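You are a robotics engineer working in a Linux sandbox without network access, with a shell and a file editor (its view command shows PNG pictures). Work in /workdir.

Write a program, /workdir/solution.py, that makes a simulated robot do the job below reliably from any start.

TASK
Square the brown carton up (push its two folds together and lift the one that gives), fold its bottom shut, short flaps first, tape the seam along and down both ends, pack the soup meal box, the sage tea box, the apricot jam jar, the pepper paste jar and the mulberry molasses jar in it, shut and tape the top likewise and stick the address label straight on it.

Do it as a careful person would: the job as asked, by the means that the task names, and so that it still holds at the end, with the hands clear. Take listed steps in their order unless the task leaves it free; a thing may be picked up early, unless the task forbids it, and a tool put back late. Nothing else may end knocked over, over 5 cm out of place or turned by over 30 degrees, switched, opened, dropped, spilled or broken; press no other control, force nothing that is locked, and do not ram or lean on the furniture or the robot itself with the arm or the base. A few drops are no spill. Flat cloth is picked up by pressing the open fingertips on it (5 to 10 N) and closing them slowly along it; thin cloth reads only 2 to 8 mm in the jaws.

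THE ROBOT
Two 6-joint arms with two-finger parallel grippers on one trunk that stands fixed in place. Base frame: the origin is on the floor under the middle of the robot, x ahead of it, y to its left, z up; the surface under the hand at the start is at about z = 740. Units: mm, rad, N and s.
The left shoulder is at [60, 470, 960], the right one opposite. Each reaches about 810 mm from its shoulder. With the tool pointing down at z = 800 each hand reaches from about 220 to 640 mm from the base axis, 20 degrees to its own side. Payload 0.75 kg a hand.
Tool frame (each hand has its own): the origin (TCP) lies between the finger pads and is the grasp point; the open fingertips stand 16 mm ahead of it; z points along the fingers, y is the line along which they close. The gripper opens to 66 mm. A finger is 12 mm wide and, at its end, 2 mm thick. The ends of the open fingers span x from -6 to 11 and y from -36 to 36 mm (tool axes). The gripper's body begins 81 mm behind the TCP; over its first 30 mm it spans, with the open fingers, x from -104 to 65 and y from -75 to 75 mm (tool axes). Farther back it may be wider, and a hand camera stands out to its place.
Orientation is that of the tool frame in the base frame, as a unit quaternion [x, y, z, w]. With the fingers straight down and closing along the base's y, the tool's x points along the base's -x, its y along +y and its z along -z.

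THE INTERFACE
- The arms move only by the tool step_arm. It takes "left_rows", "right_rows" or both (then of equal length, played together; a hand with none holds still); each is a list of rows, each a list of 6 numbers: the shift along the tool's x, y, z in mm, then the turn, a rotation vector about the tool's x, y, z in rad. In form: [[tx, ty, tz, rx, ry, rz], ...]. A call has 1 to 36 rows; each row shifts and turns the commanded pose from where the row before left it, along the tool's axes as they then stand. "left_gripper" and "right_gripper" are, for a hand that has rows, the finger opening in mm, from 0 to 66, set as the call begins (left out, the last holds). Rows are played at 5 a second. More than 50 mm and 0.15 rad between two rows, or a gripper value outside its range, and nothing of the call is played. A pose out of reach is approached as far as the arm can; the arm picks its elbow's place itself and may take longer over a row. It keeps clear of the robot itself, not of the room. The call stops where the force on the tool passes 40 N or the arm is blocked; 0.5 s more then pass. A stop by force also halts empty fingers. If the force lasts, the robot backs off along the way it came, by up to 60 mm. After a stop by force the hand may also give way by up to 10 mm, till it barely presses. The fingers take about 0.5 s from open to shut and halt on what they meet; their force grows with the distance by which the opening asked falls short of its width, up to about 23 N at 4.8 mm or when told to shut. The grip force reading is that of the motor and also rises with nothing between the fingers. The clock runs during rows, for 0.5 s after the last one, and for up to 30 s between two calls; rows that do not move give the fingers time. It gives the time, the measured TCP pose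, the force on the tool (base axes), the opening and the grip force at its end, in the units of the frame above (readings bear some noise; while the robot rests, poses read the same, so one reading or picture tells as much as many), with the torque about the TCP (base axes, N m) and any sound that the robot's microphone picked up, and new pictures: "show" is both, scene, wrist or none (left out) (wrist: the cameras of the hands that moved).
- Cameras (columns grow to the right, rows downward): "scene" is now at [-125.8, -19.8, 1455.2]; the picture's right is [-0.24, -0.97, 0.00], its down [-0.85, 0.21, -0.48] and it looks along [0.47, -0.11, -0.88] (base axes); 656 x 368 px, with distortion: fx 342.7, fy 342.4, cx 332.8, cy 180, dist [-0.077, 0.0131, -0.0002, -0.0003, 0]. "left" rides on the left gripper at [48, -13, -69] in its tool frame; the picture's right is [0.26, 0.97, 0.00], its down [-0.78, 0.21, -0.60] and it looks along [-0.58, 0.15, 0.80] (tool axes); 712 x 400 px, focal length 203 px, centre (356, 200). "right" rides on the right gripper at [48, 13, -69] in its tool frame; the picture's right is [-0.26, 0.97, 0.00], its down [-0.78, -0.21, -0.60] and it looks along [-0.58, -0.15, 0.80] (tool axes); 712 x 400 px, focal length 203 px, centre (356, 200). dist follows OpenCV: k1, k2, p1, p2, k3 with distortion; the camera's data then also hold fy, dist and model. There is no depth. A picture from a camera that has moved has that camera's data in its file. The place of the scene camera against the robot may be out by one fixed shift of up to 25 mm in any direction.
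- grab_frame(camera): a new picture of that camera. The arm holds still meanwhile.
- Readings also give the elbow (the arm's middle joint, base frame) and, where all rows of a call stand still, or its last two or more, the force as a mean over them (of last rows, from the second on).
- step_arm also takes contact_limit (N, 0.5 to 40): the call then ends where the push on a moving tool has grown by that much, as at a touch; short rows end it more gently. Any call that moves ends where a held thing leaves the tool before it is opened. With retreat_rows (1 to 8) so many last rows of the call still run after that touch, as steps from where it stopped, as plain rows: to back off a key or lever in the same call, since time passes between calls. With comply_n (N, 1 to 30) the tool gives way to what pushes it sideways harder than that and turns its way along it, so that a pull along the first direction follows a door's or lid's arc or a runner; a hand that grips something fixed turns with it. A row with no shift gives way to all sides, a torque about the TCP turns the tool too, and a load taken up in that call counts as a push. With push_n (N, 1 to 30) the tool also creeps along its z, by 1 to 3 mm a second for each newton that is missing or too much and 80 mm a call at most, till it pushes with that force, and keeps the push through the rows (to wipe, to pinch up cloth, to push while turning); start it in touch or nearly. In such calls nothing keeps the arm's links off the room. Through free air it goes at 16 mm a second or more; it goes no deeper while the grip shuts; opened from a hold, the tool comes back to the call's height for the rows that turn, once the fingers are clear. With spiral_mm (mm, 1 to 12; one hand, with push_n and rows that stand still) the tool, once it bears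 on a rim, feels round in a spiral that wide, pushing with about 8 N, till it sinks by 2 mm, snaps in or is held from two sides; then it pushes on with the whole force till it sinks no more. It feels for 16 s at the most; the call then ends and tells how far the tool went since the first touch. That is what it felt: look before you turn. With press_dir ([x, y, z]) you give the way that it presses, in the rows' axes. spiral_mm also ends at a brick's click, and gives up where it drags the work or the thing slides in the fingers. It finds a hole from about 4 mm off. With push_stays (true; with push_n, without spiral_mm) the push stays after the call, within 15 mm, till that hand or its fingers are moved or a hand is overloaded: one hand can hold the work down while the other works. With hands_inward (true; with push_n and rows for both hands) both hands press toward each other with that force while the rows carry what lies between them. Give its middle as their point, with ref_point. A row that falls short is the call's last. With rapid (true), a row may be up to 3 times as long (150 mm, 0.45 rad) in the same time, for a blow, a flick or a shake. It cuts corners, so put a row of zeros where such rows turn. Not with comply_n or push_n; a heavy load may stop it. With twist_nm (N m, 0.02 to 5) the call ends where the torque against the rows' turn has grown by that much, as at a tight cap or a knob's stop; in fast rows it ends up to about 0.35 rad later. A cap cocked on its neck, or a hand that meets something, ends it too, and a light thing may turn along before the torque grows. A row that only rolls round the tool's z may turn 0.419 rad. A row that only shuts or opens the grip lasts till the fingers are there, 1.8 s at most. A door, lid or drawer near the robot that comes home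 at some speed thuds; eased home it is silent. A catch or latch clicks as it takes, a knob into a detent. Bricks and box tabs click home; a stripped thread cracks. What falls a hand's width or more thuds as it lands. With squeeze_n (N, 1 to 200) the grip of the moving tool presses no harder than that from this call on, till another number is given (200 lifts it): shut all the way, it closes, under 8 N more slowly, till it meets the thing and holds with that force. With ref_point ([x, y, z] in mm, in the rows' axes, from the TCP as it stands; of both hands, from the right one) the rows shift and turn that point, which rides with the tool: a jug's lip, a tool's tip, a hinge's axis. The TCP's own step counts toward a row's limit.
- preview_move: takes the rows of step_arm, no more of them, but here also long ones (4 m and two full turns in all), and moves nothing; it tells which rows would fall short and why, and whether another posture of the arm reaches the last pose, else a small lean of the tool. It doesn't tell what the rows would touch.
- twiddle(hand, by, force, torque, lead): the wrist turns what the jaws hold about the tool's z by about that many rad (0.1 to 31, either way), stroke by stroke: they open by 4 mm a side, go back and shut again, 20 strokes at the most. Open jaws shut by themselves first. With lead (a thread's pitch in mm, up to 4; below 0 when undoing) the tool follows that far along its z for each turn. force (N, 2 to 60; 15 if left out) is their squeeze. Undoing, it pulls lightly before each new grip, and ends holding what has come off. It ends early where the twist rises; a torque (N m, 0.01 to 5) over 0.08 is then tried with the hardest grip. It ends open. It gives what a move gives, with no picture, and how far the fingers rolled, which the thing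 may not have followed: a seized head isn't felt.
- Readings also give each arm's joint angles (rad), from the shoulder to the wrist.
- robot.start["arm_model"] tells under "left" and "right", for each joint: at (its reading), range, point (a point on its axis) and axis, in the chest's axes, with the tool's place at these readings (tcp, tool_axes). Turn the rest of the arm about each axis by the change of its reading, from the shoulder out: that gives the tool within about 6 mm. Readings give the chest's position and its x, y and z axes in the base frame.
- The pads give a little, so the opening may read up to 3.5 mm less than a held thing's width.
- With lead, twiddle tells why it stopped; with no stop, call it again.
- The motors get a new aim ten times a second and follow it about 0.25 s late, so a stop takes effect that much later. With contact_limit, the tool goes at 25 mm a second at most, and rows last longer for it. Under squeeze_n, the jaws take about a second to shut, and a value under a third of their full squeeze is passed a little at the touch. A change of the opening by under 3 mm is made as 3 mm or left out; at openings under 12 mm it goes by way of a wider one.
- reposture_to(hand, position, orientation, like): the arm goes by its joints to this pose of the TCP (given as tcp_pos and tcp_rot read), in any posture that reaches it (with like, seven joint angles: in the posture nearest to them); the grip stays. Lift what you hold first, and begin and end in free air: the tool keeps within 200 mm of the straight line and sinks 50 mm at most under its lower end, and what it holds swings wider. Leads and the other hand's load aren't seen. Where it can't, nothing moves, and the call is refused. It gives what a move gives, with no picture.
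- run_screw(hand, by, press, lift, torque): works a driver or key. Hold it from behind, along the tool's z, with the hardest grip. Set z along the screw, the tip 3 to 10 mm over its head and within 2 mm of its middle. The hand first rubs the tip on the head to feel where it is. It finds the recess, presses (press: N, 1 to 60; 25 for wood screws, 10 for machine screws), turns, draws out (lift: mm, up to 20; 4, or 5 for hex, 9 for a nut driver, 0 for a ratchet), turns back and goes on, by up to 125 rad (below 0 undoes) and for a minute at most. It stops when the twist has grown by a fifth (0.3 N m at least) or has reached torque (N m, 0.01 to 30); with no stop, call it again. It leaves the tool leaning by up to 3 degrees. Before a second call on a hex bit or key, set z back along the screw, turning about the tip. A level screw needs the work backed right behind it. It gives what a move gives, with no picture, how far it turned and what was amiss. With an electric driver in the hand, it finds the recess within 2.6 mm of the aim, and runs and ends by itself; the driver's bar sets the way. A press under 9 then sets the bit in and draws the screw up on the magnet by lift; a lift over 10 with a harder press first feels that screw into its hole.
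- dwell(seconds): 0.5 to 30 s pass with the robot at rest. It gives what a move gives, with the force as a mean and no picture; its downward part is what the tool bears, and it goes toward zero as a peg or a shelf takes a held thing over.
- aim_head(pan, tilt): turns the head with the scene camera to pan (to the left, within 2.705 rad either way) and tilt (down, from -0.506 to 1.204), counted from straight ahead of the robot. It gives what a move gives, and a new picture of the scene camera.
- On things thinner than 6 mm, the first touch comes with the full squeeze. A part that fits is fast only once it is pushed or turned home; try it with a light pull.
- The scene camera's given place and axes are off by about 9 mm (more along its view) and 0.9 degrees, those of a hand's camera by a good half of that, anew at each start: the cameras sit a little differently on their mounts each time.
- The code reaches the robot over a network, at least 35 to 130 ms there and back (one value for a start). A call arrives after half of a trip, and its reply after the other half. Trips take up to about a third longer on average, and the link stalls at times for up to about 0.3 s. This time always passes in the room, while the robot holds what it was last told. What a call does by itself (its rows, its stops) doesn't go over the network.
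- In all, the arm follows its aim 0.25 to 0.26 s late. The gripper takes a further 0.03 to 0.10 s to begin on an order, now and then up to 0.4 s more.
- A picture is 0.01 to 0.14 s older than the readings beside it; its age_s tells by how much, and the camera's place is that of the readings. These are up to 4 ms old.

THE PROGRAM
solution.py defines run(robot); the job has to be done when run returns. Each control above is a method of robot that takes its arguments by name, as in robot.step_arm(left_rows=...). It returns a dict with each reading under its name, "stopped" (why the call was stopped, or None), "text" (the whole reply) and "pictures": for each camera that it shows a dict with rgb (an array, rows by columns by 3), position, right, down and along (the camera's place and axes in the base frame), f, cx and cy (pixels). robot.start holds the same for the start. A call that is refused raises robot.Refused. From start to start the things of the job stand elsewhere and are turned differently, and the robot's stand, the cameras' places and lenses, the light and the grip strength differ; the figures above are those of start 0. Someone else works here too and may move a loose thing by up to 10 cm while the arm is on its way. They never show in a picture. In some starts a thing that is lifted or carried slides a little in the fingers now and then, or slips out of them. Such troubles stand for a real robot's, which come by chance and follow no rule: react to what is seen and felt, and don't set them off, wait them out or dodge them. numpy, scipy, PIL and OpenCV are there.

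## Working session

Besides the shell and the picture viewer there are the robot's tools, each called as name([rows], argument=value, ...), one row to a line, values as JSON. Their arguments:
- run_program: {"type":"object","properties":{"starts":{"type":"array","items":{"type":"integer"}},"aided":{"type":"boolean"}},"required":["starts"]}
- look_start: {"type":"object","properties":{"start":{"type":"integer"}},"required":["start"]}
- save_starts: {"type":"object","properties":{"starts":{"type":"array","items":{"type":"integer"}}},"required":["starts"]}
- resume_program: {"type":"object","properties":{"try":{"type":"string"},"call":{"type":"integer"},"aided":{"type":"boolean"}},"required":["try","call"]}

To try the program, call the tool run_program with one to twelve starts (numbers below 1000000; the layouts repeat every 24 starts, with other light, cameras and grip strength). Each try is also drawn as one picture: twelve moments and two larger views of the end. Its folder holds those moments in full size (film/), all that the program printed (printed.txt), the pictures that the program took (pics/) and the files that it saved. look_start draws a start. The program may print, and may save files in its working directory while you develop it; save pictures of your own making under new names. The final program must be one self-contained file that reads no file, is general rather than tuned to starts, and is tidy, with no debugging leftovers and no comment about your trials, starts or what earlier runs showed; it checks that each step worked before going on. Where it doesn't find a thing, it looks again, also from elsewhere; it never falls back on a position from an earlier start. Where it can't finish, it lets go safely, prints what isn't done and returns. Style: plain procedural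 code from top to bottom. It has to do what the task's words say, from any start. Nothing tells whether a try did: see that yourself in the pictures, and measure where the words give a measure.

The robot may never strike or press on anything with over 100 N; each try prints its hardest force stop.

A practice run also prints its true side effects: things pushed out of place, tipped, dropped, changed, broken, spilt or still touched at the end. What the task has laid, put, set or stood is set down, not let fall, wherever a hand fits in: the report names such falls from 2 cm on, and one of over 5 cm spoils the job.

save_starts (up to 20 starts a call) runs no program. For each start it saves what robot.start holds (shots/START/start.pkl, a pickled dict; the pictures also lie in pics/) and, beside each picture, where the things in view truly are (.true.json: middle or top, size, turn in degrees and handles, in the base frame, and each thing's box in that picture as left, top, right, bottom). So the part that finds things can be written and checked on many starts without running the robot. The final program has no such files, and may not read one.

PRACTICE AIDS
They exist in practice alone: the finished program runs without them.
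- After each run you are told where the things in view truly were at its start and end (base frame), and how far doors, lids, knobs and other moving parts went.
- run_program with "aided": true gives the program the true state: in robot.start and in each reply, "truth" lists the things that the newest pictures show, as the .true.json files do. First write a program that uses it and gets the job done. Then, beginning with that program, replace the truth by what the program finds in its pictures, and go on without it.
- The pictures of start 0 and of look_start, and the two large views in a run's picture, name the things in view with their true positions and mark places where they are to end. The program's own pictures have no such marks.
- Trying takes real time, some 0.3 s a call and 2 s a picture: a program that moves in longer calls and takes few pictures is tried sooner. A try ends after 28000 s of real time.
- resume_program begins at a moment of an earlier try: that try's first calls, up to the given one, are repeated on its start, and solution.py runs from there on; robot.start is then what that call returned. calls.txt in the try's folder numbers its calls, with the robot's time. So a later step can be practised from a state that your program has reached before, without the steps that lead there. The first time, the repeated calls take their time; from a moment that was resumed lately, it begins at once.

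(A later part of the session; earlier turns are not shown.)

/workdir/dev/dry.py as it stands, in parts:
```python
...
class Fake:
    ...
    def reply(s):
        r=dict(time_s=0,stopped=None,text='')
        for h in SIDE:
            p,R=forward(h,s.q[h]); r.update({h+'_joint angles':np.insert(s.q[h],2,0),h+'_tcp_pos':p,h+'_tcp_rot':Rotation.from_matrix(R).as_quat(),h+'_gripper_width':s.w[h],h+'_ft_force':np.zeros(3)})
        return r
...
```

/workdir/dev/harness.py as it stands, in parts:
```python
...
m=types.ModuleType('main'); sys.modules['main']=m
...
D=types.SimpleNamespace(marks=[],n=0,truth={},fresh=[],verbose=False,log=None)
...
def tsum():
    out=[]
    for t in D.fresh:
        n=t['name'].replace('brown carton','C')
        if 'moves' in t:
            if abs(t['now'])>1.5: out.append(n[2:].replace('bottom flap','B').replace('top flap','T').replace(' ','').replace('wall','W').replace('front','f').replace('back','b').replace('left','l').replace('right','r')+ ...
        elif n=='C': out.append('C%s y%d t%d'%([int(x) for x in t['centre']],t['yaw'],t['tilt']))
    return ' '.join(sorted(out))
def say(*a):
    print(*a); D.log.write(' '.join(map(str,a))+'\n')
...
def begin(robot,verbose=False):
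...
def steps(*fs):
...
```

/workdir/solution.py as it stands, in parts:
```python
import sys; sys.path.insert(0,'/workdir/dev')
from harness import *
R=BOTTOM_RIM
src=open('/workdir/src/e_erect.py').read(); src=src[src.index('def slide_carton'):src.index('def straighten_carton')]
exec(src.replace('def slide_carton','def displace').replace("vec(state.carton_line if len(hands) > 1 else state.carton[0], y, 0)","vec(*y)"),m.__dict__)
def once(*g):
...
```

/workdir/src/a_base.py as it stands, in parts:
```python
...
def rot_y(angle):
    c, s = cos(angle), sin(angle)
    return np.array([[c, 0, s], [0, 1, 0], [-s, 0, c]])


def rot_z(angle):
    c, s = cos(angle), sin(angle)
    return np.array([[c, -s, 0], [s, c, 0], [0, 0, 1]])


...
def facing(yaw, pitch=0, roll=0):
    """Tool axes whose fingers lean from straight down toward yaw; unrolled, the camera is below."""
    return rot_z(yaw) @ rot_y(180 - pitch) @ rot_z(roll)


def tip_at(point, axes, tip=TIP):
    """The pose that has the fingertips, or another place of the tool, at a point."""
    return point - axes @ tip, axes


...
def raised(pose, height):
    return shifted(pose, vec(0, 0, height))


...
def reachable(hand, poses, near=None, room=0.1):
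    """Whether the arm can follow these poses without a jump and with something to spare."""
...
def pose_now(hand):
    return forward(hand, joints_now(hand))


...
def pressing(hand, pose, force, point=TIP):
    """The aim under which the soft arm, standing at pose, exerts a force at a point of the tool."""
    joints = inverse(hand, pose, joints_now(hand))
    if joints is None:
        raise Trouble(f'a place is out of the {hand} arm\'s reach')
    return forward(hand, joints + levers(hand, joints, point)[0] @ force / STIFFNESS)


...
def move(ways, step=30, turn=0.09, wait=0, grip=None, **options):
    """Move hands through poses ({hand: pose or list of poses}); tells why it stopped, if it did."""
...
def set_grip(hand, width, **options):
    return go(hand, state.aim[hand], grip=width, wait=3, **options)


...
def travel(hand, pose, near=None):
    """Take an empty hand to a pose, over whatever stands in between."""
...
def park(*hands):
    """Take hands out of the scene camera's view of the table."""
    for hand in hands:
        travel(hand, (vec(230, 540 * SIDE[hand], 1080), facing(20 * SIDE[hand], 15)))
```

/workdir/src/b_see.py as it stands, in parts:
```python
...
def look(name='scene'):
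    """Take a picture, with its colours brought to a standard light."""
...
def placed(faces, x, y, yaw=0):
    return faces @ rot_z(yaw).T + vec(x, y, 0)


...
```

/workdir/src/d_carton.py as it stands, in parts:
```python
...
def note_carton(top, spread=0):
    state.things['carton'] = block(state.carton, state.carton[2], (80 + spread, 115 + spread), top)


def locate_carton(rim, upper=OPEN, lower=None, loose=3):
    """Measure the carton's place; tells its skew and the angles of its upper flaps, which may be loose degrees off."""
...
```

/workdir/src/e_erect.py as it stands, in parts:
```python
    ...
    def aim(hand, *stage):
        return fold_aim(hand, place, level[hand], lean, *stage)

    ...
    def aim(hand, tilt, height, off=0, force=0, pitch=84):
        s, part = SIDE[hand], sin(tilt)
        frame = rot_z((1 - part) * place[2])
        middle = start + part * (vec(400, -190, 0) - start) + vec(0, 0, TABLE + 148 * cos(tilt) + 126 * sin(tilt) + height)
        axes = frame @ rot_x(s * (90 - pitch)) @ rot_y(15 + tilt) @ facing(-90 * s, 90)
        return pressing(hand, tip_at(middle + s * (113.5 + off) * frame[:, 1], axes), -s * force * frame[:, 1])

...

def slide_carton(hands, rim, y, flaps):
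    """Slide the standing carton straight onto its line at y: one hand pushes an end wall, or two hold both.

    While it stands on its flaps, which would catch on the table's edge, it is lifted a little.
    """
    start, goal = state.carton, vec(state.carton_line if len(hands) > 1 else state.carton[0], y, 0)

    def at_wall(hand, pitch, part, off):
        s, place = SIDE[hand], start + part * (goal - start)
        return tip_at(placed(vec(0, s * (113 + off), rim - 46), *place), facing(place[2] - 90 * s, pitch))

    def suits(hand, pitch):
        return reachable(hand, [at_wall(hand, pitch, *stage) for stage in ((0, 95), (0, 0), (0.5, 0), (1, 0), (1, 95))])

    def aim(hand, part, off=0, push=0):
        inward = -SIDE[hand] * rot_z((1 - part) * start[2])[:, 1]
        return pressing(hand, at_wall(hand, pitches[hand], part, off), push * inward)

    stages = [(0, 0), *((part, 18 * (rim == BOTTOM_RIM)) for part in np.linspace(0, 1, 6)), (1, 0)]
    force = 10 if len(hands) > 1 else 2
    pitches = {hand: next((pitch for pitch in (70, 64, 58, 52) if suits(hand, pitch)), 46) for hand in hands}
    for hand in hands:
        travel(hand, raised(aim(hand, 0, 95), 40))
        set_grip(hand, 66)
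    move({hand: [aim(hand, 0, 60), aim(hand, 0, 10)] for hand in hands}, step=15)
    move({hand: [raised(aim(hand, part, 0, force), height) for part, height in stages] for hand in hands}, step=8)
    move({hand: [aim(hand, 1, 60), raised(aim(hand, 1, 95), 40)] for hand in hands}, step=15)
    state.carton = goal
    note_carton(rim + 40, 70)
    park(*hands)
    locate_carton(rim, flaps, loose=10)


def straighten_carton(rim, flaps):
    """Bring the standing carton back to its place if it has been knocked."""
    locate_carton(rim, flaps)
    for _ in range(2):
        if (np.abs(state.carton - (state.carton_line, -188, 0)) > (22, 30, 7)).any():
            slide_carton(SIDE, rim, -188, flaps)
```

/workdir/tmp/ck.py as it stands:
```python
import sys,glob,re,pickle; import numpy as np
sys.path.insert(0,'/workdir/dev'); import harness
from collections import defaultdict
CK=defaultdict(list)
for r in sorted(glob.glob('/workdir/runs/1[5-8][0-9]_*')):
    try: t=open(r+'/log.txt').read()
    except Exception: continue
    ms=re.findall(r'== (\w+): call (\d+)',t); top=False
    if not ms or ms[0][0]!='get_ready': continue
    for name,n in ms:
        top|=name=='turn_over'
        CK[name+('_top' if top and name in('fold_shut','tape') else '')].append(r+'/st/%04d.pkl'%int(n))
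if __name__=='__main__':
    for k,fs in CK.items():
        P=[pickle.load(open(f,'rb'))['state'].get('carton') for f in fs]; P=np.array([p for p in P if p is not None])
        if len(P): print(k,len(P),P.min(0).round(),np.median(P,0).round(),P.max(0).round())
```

```bash
cd /workdir && grep "slide_carton l\|displace l\|carton \[\|^displaced\|^straightened" runs/190_start16/log.txt | cut -c1-150 | head -40
```

```text
      carton [370.  16. -20.] skew -1 [52. 88. 47. 88.] cerr ?
displaced [370.  16. -20.] C[303, 39, 866] y-110 t90
      carton [370.  16. -20.] skew -1 [52. 88. 49. 88.] cerr ?
#283 straighten_carton.slide_carton l[418 144 877] F[ 6 -2 -3] w66 r[ 322 -115  876] F[-3 -3  2] w66
#284 straighten_carton.slide_carton l[355 -44 893] F[-4 17  3] w66 r[ 346 -302  894] F[-4 -9  2] w66
#285 straighten_carton.slide_carton l[351 -58 878] F[-3 15  2] w66 r[ 349 -316  876] F[ -3 -10   2] w66
#286 straighten_carton.slide_carton l[348  36 915] F[ 3 -4 -4] w66 r[ 349 -411  917] F[ 1 -1 -4] w66
      carton [ 320. -186.   -0.] skew 1 [52. 88. 49. 88.] cerr ?
#294 straighten_carton.slide_carton l[319 -47 874] F[-3  7  3] w66 r[ 320 -324  876] F[ 3 -1 -4] w66
#295 straighten_carton.slide_carton l[349 -60 877] F[-4 16  3] w66 r[ 350 -317  877] F[ -3 -11   3] w66
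#296 straighten_carton.slide_carton l[349  36 916] F[ 4 -5 -3] w66 r[ 348 -411  916] F[ 0  2 -4] w66
      carton [ 319. -187.    0.] skew 1 [51. 88. 49. 88.] cerr ?
straightened [ 319. -187.    0.] C[243, -189, 862] y-90 t88 bB51 bW90 fB51 rB87 rW89
      carton [300. -99.  15.] skew 1 [52. 88. 51. 88.] cerr ?
displaced [300. -99.  15.] C[227, -120, 861] y-76 t88 rB87 rW89
      carton [300. -99.  15.] skew 1 [52. 88. 51. 88.] cerr ?
#315 straighten_carton.slide_carton l[265  35 876] F[-2  4  2] w66 r[ 336 -233  877] F[ 4  0 -4] w66
#316 straighten_carton.slide_carton l[349 -59 877] F[-1 11  4] w66 r[ 348 -317  876] F[ -1 -10   3] w66
#317 straighten_carton.slide_carton l[348  34 918] F[ 4 -6 -3] w66 r[ 349 -412  917] F[-1  1 -4] w66
      carton [ 327. -186.    0.] skew 1 [52. 88. 49. 88.] cerr ?
straightened [ 327. -186.    0.] C[250, -189, 862] y-90 t88 bB51 bW90 fB51 rB87 rW89
      carton [ 283. -123.   22.] skew 1 [52. 88. 51. 88.] cerr ?
displaced [ 283. -123.   22.] C[213, -152, 860] y-69 t87 fB50 rB87 rW89
      carton [ 283. -123.   22.] skew 1 [52. 88. 51. 88.] cerr ?
#336 straighten_carton.slide_carton l[230   9 875] F[-1  6  1] w66 r[ 335 -251  876] F[ 6  0 -4] w66
#337 straighten_carton.slide_carton l[230   9 874] F[-1  6  2] w66 r[ 332 -247  877] F[ 5  0 -4] w66
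#338 straighten_carton.slide_carton l[197  95 932] F[ 2 -5 -1] w66 r[ 372 -338  920] F[-1  0 -3] w66
      carton [ 283. -123.   22.] skew 1 [53. 88. 51. 88.] cerr ?
#346 straighten_carton.slide_carton l[233   9 875] F[-1  5  3] w66 r[ 335 -251  876] F[ 5  0 -4] w66
#347 straighten_carton.slide_carton l[368 -60 883] F[ 0 12  3] w66 r[ 348 -318  876] F[ -3 -11   3] w66
#348 straighten_carton.slide_carton l[349  32 923] F[ 5 -6 -2] w66 r[ 348 -411  917] F[ 1  1 -4] w66
      carton [ 324. -188.    1.] skew 1 [51. 88. 48. 88.] cerr ?
straightened [ 324. -188.    1.] C[247, -192, 862] y-90 t88 bB50 bW90 fB50 rB87 rW89
```

```bash
cd /workdir && grep -A1 "^#33[3-9]\|^#34[0-8]\|^#28[3-6]\|^#29[4-6]" runs/190_start16/log.txt | grep -v "^--" | cut -c1-260; sed -n '333,349p' runs/190_start16/calls.txt | tr '\n' ';'
```

```text
#283 straighten_carton.slide_carton l[418 144 877] F[ 6 -2 -3] w66 r[ 322 -115  876] F[-3 -3  2] w66
      lag [ 1 -1  1] [-1 -1 -1]
#284 straighten_carton.slide_carton l[355 -44 893] F[-4 17  3] w66 r[ 346 -302  894] F[-4 -9  2] w66
#285 straighten_carton.slide_carton l[351 -58 878] F[-3 15  2] w66 r[ 349 -316  876] F[ -3 -10   2] w66
      lag [19 14 -6] [  7 -10  -1]
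#286 straighten_carton.slide_carton l[348  36 915] F[ 3 -4 -4] w66 r[ 349 -411  917] F[ 1 -1 -4] w66
      lag [ 0  1 -1] [1 0 0]
#294 straighten_carton.slide_carton l[319 -47 874] F[-3  7  3] w66 r[ 320 -324  876] F[ 3 -1 -4] w66
      lag [-1  2 -3] [0 0 0]
#295 straighten_carton.slide_carton l[349 -60 877] F[-4 16  3] w66 r[ 350 -317  877] F[ -3 -11   3] w66
      lag [17 13 -6] [  7 -11  -1]
#296 straighten_carton.slide_carton l[349  36 916] F[ 4 -5 -3] w66 r[ 348 -411  916] F[ 0  2 -4] w66
      lag [ 1  1 -1] [ 0  0 -1]
#333 slide_carton.set_grip l[199  81 920] F[-1 -2  0] w66
      lag [-2  0 -2]
#334 travel.swing r[ 367 -330  918] F[-4  0  2] w66
#335 slide_carton.set_grip r[ 368 -330  917] F[-4  0  2] w66
      lag [2 0 1]
#336 straighten_carton.slide_carton l[230   9 875] F[-1  6  1] w66 r[ 335 -251  876] F[ 6  0 -4] w66
      lag [-2  8 -7] [0 0 0]
#337 straighten_carton.slide_carton l[230   9 874] F[-1  6  2] w66 r[ 332 -247  877] F[ 5  0 -4] w66
      lag [-102   86  -16] [-11  59  -1]
#338 straighten_carton.slide_carton l[197  95 932] F[ 2 -5 -1] w66 r[ 372 -338  920] F[-1  0 -3] w66
      lag [-151   63   10] [24 73  4]
#339 travel.swing l[ 229  539 1080] F[ 1 -1 -4] w66
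#340 travel.swing r[ 230 -541 1080] F[ 2 -1  3] w66
#341 views_from_elsewhere.look C[213, -152, 860] y-69 t87 fB50 rB87 rW89
      share 0.94
#342 travel.swing l[199  80 921] F[-1 -2  1] w66
#343 slide_carton.set_grip l[199  81 920] F[ 0 -1  2] w66
      lag [-2  0 -2]
#344 travel.swing r[ 368 -330  917] F[-5  0  1] w66
#345 slide_carton.set_grip r[ 369 -330  918] F[-3 -1  2] w66
      lag [1 0 1]
#346 straighten_carton.slide_carton l[233   9 875] F[-1  5  3] w66 r[ 335 -251  876] F[ 5  0 -4] w66
      lag [ 1  7 -7] [0 0 0]
#347 straighten_carton.slide_carton l[368 -60 883] F[ 0 12  3] w66 r[ 348 -318  876] F[ -3 -11   3] w66
      lag [36 17 -7] [  5 -12  -2]
#348 straighten_carton.slide_carton l[349  32 923] F[ 5 -6 -2] w66 r[ 348 -411  917] F[ 1  1 -4] w66
      lag [1 1 1] [0 0 0]
333 660.9 s step_arm;334 663.5 s reposture_to;335 664.9 s step_arm;336 667.9 s step_arm;337 668.8 s step_arm;338 672.9 s step_arm;339 676.5 s reposture_to;340 679.1 s reposture_to;341 679.2 s grab_frame;342 682.2 s reposture_to;343 683.6 s step_arm;344 686.2 s reposture_to;345 687.6 s step_arm;346 690.7 s step_arm;347 696.4 s step_arm;348 699.0 s step_arm;349 702.6 s reposture_to;
```

```bash
cd /workdir && cat > tmp/sl.py <<'E'
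import sys; sys.path.insert(0,'/workdir/dev')
from harness import *
R=BOTTOM_RIM
src=open('/workdir/src/e_erect.py').read(); src=src[src.index('def slide_carton'):src.index('def straighten_carton')]
line="    move({hand: [raised(aim(hand, part, 0, force), height) for part, height in stages] for hand in hands}, step=8)\n"
src=src.replace(line,"""    for part,height in stages:
        move({hand: [raised(aim(hand, part, 0, force), height)] for hand in hands}, step=8); look(); tell(part,height)
""")
m.tell=lambda p,h: say('   ',round(p,1),h,[pose_now(x)[0].round() for x in SIDE],tsum()[:34])
exec(src.replace('def slide_carton','def displace').replace("vec(state.carton_line if len(hands) > 1 else state.carton[0], y, 0)","vec(*y)"),m.__dict__)
def once(*g):
    m.displace(SIDE,R,g,FOLDED); say('displaced',state.carton.round(),tsum())
def run(robot):
    begin(robot)
    steps((once,310,-150,0),(once,360,-188,0))
E
cp tmp/sl.py solution.py
```

```text
(no output)
```

resume_program(try="174_start16", call=264, aided=true)

```text
start 16: the program ran to its end; ended at 552 s after 50 calls; force stops 0; side effects: none; picture: runs/191_start16/film.png
truly, at the start (base frame, mm): brown carton middle [445.0, -275.0, 742.0], turned -90.0 degrees; soup meal box middle [455.0, -85.0, 754.0], turned -90.0 degrees; brown carton inside top [400.0, -275.0, 818.0], turned -90.0 degrees; sage tea box middle [452.0, 31.0, 753.0], turned 57.0 degrees; apricot jam jar middle [340.0, -100.0, 770.0], turned -90.0 degrees; pepper paste jar middle [334.0, 30.0, 770.0], turned -124.0 degrees; mulberry molasses jar middle [317.0, 144.0, 770.0], turned 124.0 degrees; address label middle [570.0, -65.0, 815.0], turned -90.0 degrees; brown carton back wall middle [445.0,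 -425.0, 751.0], turned to 178.0 degrees (shut 90.0, open 0.0); brown carton back top flap middle [534.0, -425.0, 751.0], turned to 0.0 degrees (shut 90.0, open 0.0); brown carton left wall middle [445.0, -240.0, 748.0], turned to 2.0 degrees (shut 90.0, open 0.0); brown carton back bottom flap middle [356.0, -425.0, 751.0], turned to 0.0 degrees (shut 90.0, open 0.0); brown carton front top flap middle [534.0, -275.0, 742.0], turned to 0.0 degrees (shut 90.0, open 0.0); brown carton left top flap middle [530.0, -240.0, 748.0], turned to 0.0 degrees (shut 90.0, open 0.0); brown carton front bottom flap middle [356.0, -275.0, 742.0], turned to 0.0 degrees (shut 90.0, open 0.0); brown carton left bottom flap middle [360.0, -240.0, 748.0], turned to 0.0 degrees (shut 90.0, open 0.0)
truly, at the end (base frame, mm): brown carton middle [271.0, -189.0, 866.0], turned -90.0 degrees; soup meal box middle [302.0, 280.0, 754.0], turned -63.0 degrees; sage tea box middle [405.0, 292.0, 753.0], turned 59.0 degrees; apricot jam jar middle [582.0, 213.0, 770.0], turned -120.0 degrees; pepper paste jar middle [583.0, 292.0, 770.0], turned -154.0 degrees; mulberry molasses jar middle [503.0, 292.0, 770.0], turned 170.0 degrees; address label middle [570.0, -65.0, 815.0], turned -90.0 degrees; brown carton right wall middle [347.0, -302.0, 866.0], turned to 89.9 degrees (shut 90.0, open 0.0); brown carton right bottom flap middle [347.0, -263.0, 915.0], turned to 87.0 degrees (shut 90.0, open 0.0); brown carton front bottom flap middle [301.0, -189.0, 941.0], turned to 51.2 degrees (shut 90.0, open 0.0); brown carton right top flap middle [347.0, -302.0, 782.0], turned to -0.0 degrees (shut 90.0, open 0.0); brown carton back bottom flap middle [395.0, -190.0, 941.0], turned to 51.1 degrees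 (shut 90.0, open 0.0); red tape gun middle [464.0, -656.0, 769.0], turned 10.0 degrees
truly, parts that move: brown carton back wall turns from 90 (shut) to 0 (open) degrees: 178 at the start, 90.1 to 178 on the way, 90.1 at the end; brown carton back top flap turns from 90 (shut) to 0 (open) degrees: 0 at the start, 0 to 0 on the way, 0 at the end; brown carton left wall turns from 90 (shut) to 0 (open) degrees: 2 at the start, 2 to 89.9 on the way, 89.9 at the end; brown carton back bottom flap turns from 90 (shut) to 0 (open) degrees: 0 at the start, 0 to 51.9 on the way, 51.1 at the end; brown carton front top flap turns from 90 (shut) to 0 (open) degrees: 0 at the start, 0 to 0 on the way, 0 at the end; brown carton left top flap turns from 90 (shut) to 0 (open) degrees: 0 at the start, 0 to 0 on the way, 0 at the end; brown carton front bottom flap turns from 90 (shut) to 0 (open) degrees: 0 at the start, 0 to 52 on the way, 51.2 at the end; brown carton left bottom flap turns from 90 (shut) to 0 (open) degrees: 0 at the start, 0 to 87.3 on the way, 87 at the end
    0 0 [array([347., -68., 874.]), array([ 353., -327.,  876.])] C[269, -200, 866] y-90 t90 bB51 bW
    0.0 18 [array([348., -68., 893.]), array([ 352., -326.,  894.])] C[269, -200, 866] y-90 t90 bB51 bW
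    0.2 18 [array([342., -60., 895.]), array([ 347., -318.,  894.])] C[269, -191, 866] y-90 t90 bB51 bW
    0.4 18 [array([334., -51., 895.]), array([ 338., -309.,  894.])] C[270, -182, 866] y-90 t90 bB51 bW
    0.6 18 [array([326., -41., 895.]), array([ 329., -299.,  893.])] C[270, -172, 866] y-90 t90 bB51 bW
    0.8 18 [array([318., -32., 895.]), array([ 320., -290.,  894.])] C[270, -163, 866] y-90 t90 bB51 bW
    1.0 18 [array([311., -23., 896.]), array([ 311., -280.,  894.])] C[270, -153, 866] y-91 t90 bB51 bW
    1 0 [array([310., -22., 877.]), array([ 309., -280.,  874.])] C[270, -153, 866] y-91 t90 bB51 fB
displaced [ 347. -149.    0.] C[270, -152, 866] y-91 t90 bB51 fB51 rB87 rW89
    0 0 [array([346., -22., 875.]), array([ 347., -280.,  876.])] C[270, -152, 866] y-91 t90 bB51 bW
    0.0 18 [array([345., -22., 892.]), array([ 347., -279.,  894.])] C[270, -152, 866] y-91 t90 bB51 bW
    0.2 18 [array([352., -27., 895.]), array([ 350., -285.,  895.])] C[270, -158, 866] y-90 t90 bB51 bW
    0.4 18 [array([356., -35., 894.]), array([ 353., -292.,  894.])] C[270, -166, 866] y-90 t90 bB51 bW
    0.6 18 [array([358., -43., 895.]), array([ 354., -300.,  894.])] C[270, -173, 866] y-90 t90 bB51 bW
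    0.8 18 [array([361., -50., 894.]), array([ 358., -308.,  895.])] C[270, -181, 866] y-90 t90 bB51 bW
    1.0 18 [array([363., -57., 895.]), array([ 360., -315.,  895.])] C[271, -188, 866] y-90 t90 bB51 bW
    1 0 [array([363., -58., 876.]), array([ 361., -316.,  877.])] C[271, -189, 866] y-90 t90 bB51 bW
displaced [ 349. -187.    0.] C[271, -189, 866] y-90 t90 bB51 fB51 rB87 rW89
```

```bash
cd /workdir && cat > tmp/sl.py <<'E'
import sys; sys.path.insert(0,'/workdir/dev')
from harness import *
R=BOTTOM_RIM
def test(pitch,width,force,height,dx=0):
    def aim(hand,off=0,push=0,lift=0):
        s=SIDE[hand]; place=state.carton
        return raised(pressing(hand,tip_at(placed(vec(dx, s * (113 + off), R - height), *place), facing(place[2] - 90 * s, pitch)),vec(0,-s*push,0)),lift)
    def both(*st,**k): move({h:[aim(h,*s) for s in st] for h in SIDE},**k)
    both((25,),grip=width,step=12,wait=2); both((0,),(0,force),(0,force,18),step=6,wait=2); look()
    say(pitch,width,force,height,dx,[pose_now(x)[0].round() for x in SIDE],[state.reply[x+'_ft_force'] for x in SIDE],tsum())
    both((0,force,-2),(25,),step=6)
def run(robot):
    begin(robot)
    for hand in SIDE:
        s=SIDE[hand]; travel(hand,tip_at(placed(vec(0, s * (113 + 95), R), *state.carton), facing(state.carton[2] - 90 * s, 70)))
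    steps((test,70,66,10,46),(test,70,36,10,46),(test,84,66,10,46),(test,84,36,12,46),(test,70,0,10,46),(test,70,66,10,15))
E
cp tmp/sl.py solution.py
```

```text
(no output)
```

resume_program(try="174_start16", call=264, aided=true)

```text
start 16: the program ran to its end; ended at 549 s after 26 calls; force stops 0; side effects: none; picture: runs/192_start16/film.png
truly, at the start (base frame, mm): brown carton middle [445.0, -275.0, 742.0], turned -90.0 degrees; soup meal box middle [455.0, -85.0, 754.0], turned -90.0 degrees; brown carton inside top [400.0, -275.0, 818.0], turned -90.0 degrees; sage tea box middle [452.0, 31.0, 753.0], turned 57.0 degrees; apricot jam jar middle [340.0, -100.0, 770.0], turned -90.0 degrees; pepper paste jar middle [334.0, 30.0, 770.0], turned -124.0 degrees; mulberry molasses jar middle [317.0, 144.0, 770.0], turned 124.0 degrees; address label middle [570.0, -65.0, 815.0], turned -90.0 degrees; brown carton back wall middle [445.0, -425.0, 751.0], turned to 178.0 degrees (shut 90.0, open 0.0); brown carton back top flap middle [534.0, -425.0, 751.0], turned to 0.0 degrees (shut 90.0, open 0.0); brown carton left wall middle [445.0, -240.0, 748.0], turned to 2.0 degrees (shut 90.0, open 0.0); brown carton back bottom flap middle [356.0, -425.0, 751.0], turned to 0.0 degrees (shut 90.0, open 0.0); brown carton front top flap middle [534.0, -275.0, 742.0], turned to 0.0 degrees (shut 90.0, open 0.0); brown carton left top flap middle [530.0, -240.0, 748.0], turned to 0.0 degrees (shut 90.0, open 0.0); brown carton front bottom flap middle [356.0, -275.0, 742.0], turned to 0.0 degrees (shut 90.0, open 0.0); brown carton left bottom flap middle [360.0, -240.0, 748.0], turned to 0.0 degrees (shut 90.0, open 0.0)
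truly, at the end (base frame, mm): brown carton middle [260.0, -199.0, 866.0], turned -88.0 degrees; soup meal box middle [302.0, 280.0, 754.0], turned -63.0 degrees; sage tea box middle [405.0, 292.0, 753.0], turned 59.0 degrees; apricot jam jar middle [582.0, 213.0, 770.0], turned -120.0 degrees; pepper paste jar middle [583.0, 292.0, 770.0], turned -154.0 degrees; mulberry molasses jar middle [503.0, 292.0, 770.0], turned 170.0 degrees; address label middle [570.0, -65.0, 815.0], turned -90.0 degrees; brown carton left wall middle [333.0, -84.0, 866.0], turned to 89.9 degrees (shut 90.0, open 0.0); brown carton right wall middle [341.0, -307.0, 866.0], turned to 89.9 degrees (shut 90.0, open 0.0); brown carton left bottom flap middle [334.0, -122.0, 915.0], turned to 87.0 degrees (shut 90.0, open 0.0); brown carton right bottom flap middle [339.0, -269.0, 915.0], turned to 87.0 degrees (shut 90.0, open 0.0); brown carton left top flap middle [333.0, -84.0, 782.0], turned to 0.0 degrees (shut 90.0, open 0.0); brown carton right top flap middle [341.0, -308.0, 782.0], turned to -0.0 degrees (shut 90.0, open 0.0); brown carton back bottom flap middle [384.0, -194.0, 941.0], turned to 50.6 degrees (shut 90.0, open 0.0); brown carton front bottom flap middle [289.0, -197.0, 941.0], turned to 50.6 degrees (shut 90.0, open 0.0); brown carton back wall middle [414.0, -193.0, 866.0], turned to 90.1 degrees (shut 90.0, open 0.0)
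truly, parts that move: brown carton back wall turns from 90 (shut) to 0 (open) degrees: 178 at the start, 90.1 to 178 on the way, 90.1 at the end; brown carton back top flap turns from 90 (shut) to 0 (open) degrees: 0 at the start, 0 to 0 on the way, 0 at the end; brown carton left wall turns from 90 (shut) to 0 (open) degrees: 2 at the start, 2 to 89.9 on the way, 89.9 at the end; brown carton back bottom flap turns from 90 (shut) to 0 (open) degrees: 0 at the start, 0 to 51.9 on the way, 50.6 at the end; brown carton front top flap turns from 90 (shut) to 0 (open) degrees: 0 at the start, 0 to 0 on the way, 0 at the end; brown carton left top flap turns from 90 (shut) to 0 (open) degrees: 0 at the start, 0 to 0 on the way, 0 at the end; brown carton front bottom flap turns from 90 (shut) to 0 (open) degrees: 0 at the start, 0 to 52 on the way, 50.6 at the end; brown carton left bottom flap turns from 90 (shut) to 0 (open) degrees: 0 at the start, 0 to 87.3 on the way, 87 at the end
70 66 10 46 0 [array([350., -68., 891.]), array([ 353., -326.,  894.])] [[0.1, 13.1, -4.9], [4.4, -12.6, -4.1]] C[269, -200, 866] y-90 t90 bB51 bW90 fB51 lB87 lW89 rB87 rW89
70 36 10 46 0 [array([351., -69., 893.]), array([ 352., -326.,  893.])] [[1.4, 12.1, -4.5], [3.8, -12.6, -2.8]] C[269, -201, 866] y-90 t90 bB51 bW90 fB51 lB87 lW89 rB87 rW89
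84 66 10 46 0 [array([350., -68., 886.]), array([ 353., -327.,  891.])] [[4.6, 5.7, -6.1], [1.9, -11.1, -6.4]] C[270, -201, 883] y-90 t90 bB51 bW90 fB51 lB87 lW89 rB87 rW89
84 36 12 46 0 [array([351., -68., 888.]), array([ 352., -327.,  891.])] [[5.5, 6.1, -6.7], [2.5, -13.2, -4.3]] C[265, -201, 883] y-89 t90 bB51 bW90 fB51 lB87 lW89 rB87 rW89
70 0 10 46 0 [array([350., -69., 891.]), array([ 353., -327.,  894.])] [[-0.2, 12.0, -4.2], [3.6, -10.5, -4.0]] C[260, -201, 866] y-89 t90 bB50 bW90 fB51 lB87 lW89 rB87 rW89
70 66 10 15 0 [array([330., -83., 930.]), array([ 348., -316.,  928.])] [[-0.4, 0.9, -5.0], [0.6, 0.1, -4.4]] C[258, -197, 866] y-88 t90 bB50 bW90 fB50 lB87 lW89 rB87 rW89
```

```bash
cd /workdir && python3 - <<'E'
s=open('src/e_erect.py').read()
a=s.index("def slide_carton("); b=s.index("def straighten_carton(")
s=s[:a]+'''def slide_carton(hands, rim, y, flaps):
    """Slide the standing carton straight onto its line at y: one hand pushes an end wall, or two hold both.

    While it stands on its flaps, which would catch on the table's edge, level fingers lift it a little.
    """
    def at_wall(hand, slant, part, off):
        (pitch, roll), s, place = slant, SIDE[hand], start + part * (goal - start)
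        axes = rot_z(place[2]) @ rot_y(roll) @ facing(-90 * s, pitch)
        return tip_at(placed(vec(0, s * (113 + off), rim - 46), *place), axes)

    def suits(hand, slant):
        return reachable(hand, [at_wall(hand, slant, *stage) for stage in ((0, 95), (0, 0), (0.5, 0), (1, 0), (1, 95))])

    def aim(hand, part, off=0, push=0, height=0):
        inward = -SIDE[hand] * rot_z((1 - part) * start[2])[:, 1]
        return pressing(hand, raised(at_wall(hand, slants[hand], part, off), height), push * inward)

    def lead(*stages, **options):
        move({hand: [aim(hand, *stage) for stage in stages] for hand in hands}, **options)

    start, goal = state.carton, vec(state.carton_line if len(hands) > 1 else state.carton[0], y, 0)
    force, lift = 10 if len(hands) > 1 else 2, 18 * (rim == BOTTOM_RIM)
    choice = ((84, 15), (84, 30), (70, 15)) if lift else ((70, 0), (64, 0), (58, 0), (52, 0))
    slants = {hand: next((slant for slant in choice if suits(hand, slant)), choice[-1]) for hand in hands}
    for hand in hands:
        travel(hand, aim(hand, 0, 95, 0, 40))
        set_grip(hand, 66)
    lead((0, 60), (0, 10), step=15)
    lead((0, 0, force), *((part, 0, force, lift) for part in np.linspace(0, 1, 6)), (1, 0, force), step=8)
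    lead((1, 0), (1, 60), (1, 95, 0, 40), step=15)
    state.carton = goal
    note_carton(rim + 40, 70)
    park(*hands)
    locate_carton(rim, flaps, loose=10)


'''+s[b:]
open('src/e_erect.py','w').write(s)
E
python3 tmp/fzr.py 60 slide aside both_t both_b
cat > tmp/sl.py <<'E'
import sys; sys.path.insert(0,'/workdir/dev')
from harness import *
R=BOTTOM_RIM
src=open('/workdir/src/e_erect.py').read(); src=src[src.index('def slide_carton'):src.index('def straighten_carton')]
exec(src.replace('def slide_carton','def displace').replace("vec(state.carton_line if len(hands) > 1 else state.carton[0], y, 0)","vec(*y)").replace("(1 - part) * start[2]","start[2]+part*(goal[2]-start[2])"),m.__dict__)
def once(*g):
    m.displace(SIDE,R,g,FOLDED); say('displaced',state.carton.round(),tsum())
    straighten_carton(R,FOLDED); say('straightened',state.carton.round(),tsum())
def run(robot):
    begin(robot)
    steps((once,329,34,-21),(once,305,-100,15),(once,400,-90,20)); say(*D.marks)
E
cp tmp/sl.py solution.py
```

```text
slide 0 of 60
aside 0 of 60
both_t 2 of 60
   170_start82 [ 345. -172.   -2.] [array([ 340., -146.,  -16.])]  the right arm's reach [('slide_carton', 195), ('lead', 186)]
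   164_start55 [ 337. -175.   -0.] [array([ 316., -169.,  -15.])]  the right arm's reach [('slide_carton', 195), ('lead', 186)]
both_b 0 of 60
```

resume_program(try="174_start16", call=264, aided=true)

```text
start 16: the program ran to its end; ended at 660 s after 67 calls; force stops 0; side effects: none; picture: runs/193_start16/film.png
truly, at the start (base frame, mm): brown carton middle [445.0, -275.0, 742.0], turned -90.0 degrees; soup meal box middle [455.0, -85.0, 754.0], turned -90.0 degrees; brown carton inside top [400.0, -275.0, 818.0], turned -90.0 degrees; sage tea box middle [452.0, 31.0, 753.0], turned 57.0 degrees; apricot jam jar middle [340.0, -100.0, 770.0], turned -90.0 degrees; pepper paste jar middle [334.0, 30.0, 770.0], turned -124.0 degrees; mulberry molasses jar middle [317.0, 144.0, 770.0], turned 124.0 degrees; address label middle [570.0, -65.0, 815.0], turned -90.0 degrees; brown carton back wall middle [445.0, -425.0, 751.0], turned to 178.0 degrees (shut 90.0, open 0.0); brown carton back top flap middle [534.0, -425.0, 751.0], turned to 0.0 degrees (shut 90.0, open 0.0); brown carton left wall middle [445.0, -240.0, 748.0], turned to 2.0 degrees (shut 90.0, open 0.0); brown carton back bottom flap middle [356.0, -425.0, 751.0], turned to 0.0 degrees (shut 90.0, open 0.0); brown carton front top flap middle [534.0, -275.0, 742.0], turned to 0.0 degrees (shut 90.0, open 0.0); brown carton left top flap middle [530.0, -240.0, 748.0], turned to 0.0 degrees (shut 90.0, open 0.0); brown carton front bottom flap middle [356.0, -275.0, 742.0], turned to 0.0 degrees (shut 90.0, open 0.0); brown carton left bottom flap middle [360.0, -240.0, 748.0], turned to 0.0 degrees (shut 90.0, open 0.0)
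truly, at the end (base frame, mm): brown carton middle [274.0, -190.0, 866.0], turned -90.0 degrees; soup meal box middle [302.0, 280.0, 754.0], turned -63.0 degrees; sage tea box middle [405.0, 292.0, 753.0], turned 59.0 degrees; apricot jam jar middle [582.0, 213.0, 770.0], turned -120.0 degrees; pepper paste jar middle [583.0, 292.0, 770.0], turned -154.0 degrees; mulberry molasses jar middle [503.0, 292.0, 770.0], turned 170.0 degrees; address label middle [570.0, -65.0, 815.0], turned -90.0 degrees; brown carton right wall middle [350.0, -302.0, 866.0], turned to 89.9 degrees (shut 90.0, open 0.0); brown carton right bottom flap middle [350.0, -264.0, 915.0], turned to 87.0 degrees (shut 90.0, open 0.0); brown carton front bottom flap middle [303.0, -190.0, 941.0], turned to 50.5 degrees (shut 90.0, open 0.0); brown carton right top flap middle [350.0, -302.0, 782.0], turned to -0.0 degrees (shut 90.0, open 0.0); brown carton back bottom flap middle [398.0, -191.0, 941.0], turned to 50.4 degrees (shut 90.0, open 0.0); red tape gun middle [464.0, -656.0, 769.0], turned 10.0 degrees
truly, parts that move: brown carton back wall turns from 90 (shut) to 0 (open) degrees: 178 at the start, 89.7 to 178 on the way, 90.1 at the end; brown carton back top flap turns from 90 (shut) to 0 (open) degrees: 0 at the start, 0 to 0 on the way, 0 at the end; brown carton left wall turns from 90 (shut) to 0 (open) degrees: 2 at the start, 2 to 90.3 on the way, 89.9 at the end; brown carton back bottom flap turns from 90 (shut) to 0 (open) degrees: 0 at the start, 0 to 51.9 on the way, 50.4 at the end; brown carton front top flap turns from 90 (shut) to 0 (open) degrees: 0 at the start, -0.2 to 0.1 on the way, -0.2 at the end; brown carton left top flap turns from 90 (shut) to 0 (open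) degrees: 0 at the start, 0 to 0 on the way, 0 at the end; brown carton front bottom flap turns from 90 (shut) to 0 (open) degrees: 0 at the start, 0 to 52 on the way, 50.5 at the end; brown carton left bottom flap turns from 90 (shut) to 0 (open) degrees: 0 at the start, 0 to 87.3 on the way, 87 at the end
displaced [327.  32. -21.] C[259, 58, 866] y-113 t90
straightened [ 351. -188.   -0.] C[273, -189, 866] y-91 t90 bB50 fB50 rB87 rW89
displaced [ 310. -100.   15.] C[235, -121, 866] y-76 t90 rB87 rW89
straightened [ 350. -188.    0.] C[273, -190, 866] y-90 t90 bB50 fB50 rB87 rW89
displaced [401. -88.  20.] C[332, -118, 866] y-71 t90
straightened [ 352. -188.    0.] C[274, -190, 866] y-90 t90 bB50 fB50 rB87 rW89
once 289 once 310 once 331
```

```bash
cd /workdir && python3 - <<'E'
s=open('src/e_erect.py').read()
def rep(a,b):
    global s
    assert s.count(a)==1,a
    s=s.replace(a,b)
rep("""    start, goal = state.carton, vec(state.carton_line if len(hands) > 1 else state.carton[0], y, 0)
""","""    start, goal = state.carton, carton_goal(rim, y)
""")
rep("((70, 0), (64, 0), (58, 0), (52, 0))","[(pitch, 0) for pitch in (70, 64, 58, 52, 46)]")
rep('''def slide_carton(hands, rim, y, flaps):
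    """Slide the standing carton straight onto its line at y: one hand pushes an end wall, or two hold both.
''','''def carton_goal(rim, y):
    """Where the standing carton can be brought to; with its top up it is only slid sideways."""
    return vec(state.carton_line if rim == BOTTOM_RIM else state.carton[0], y, 0)


def slide_carton(hands, rim, y, flaps):
    """Set the standing carton straight at y: one hand pushes an end wall, or two hold both.
''')
rep("np.abs(state.carton - (state.carton_line, -188, 0))","np.abs(state.carton - carton_goal(rim, -188))")
open('src/e_erect.py','w').write(s)
E
grep -n "carton_line" src/*.py; python3 tmp/fzr.py 40 2>&1 | tail -20; ./mk 6; wc solution.py
```

```text
src/e_erect.py:132:    state.carton, state.carton_line = vec(x, y, 0), x
src/e_erect.py:170:    return vec(state.carton_line if rim == BOTTOM_RIM else state.carton[0], y, 0)
stand_b 0 of 40
fold_b 0 of 40
tape_b 0 of 40
both_b 0 of 40
turn 0 of 40
stand_t 0 of 40
spread 0 of 40
stow 0 of 40
slide 0 of 40
aside 0 of 40
fold_t 0 of 40
tape_t 0 of 40
both_t 0 of 40
label 0 of 40
unused []
call? 1690 merit(far)
call? 1690 merit(near)
state never set set() | long lines 0 | size 102975 lines 2230
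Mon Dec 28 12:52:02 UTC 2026
  2230  13618 102975 solution.py
```

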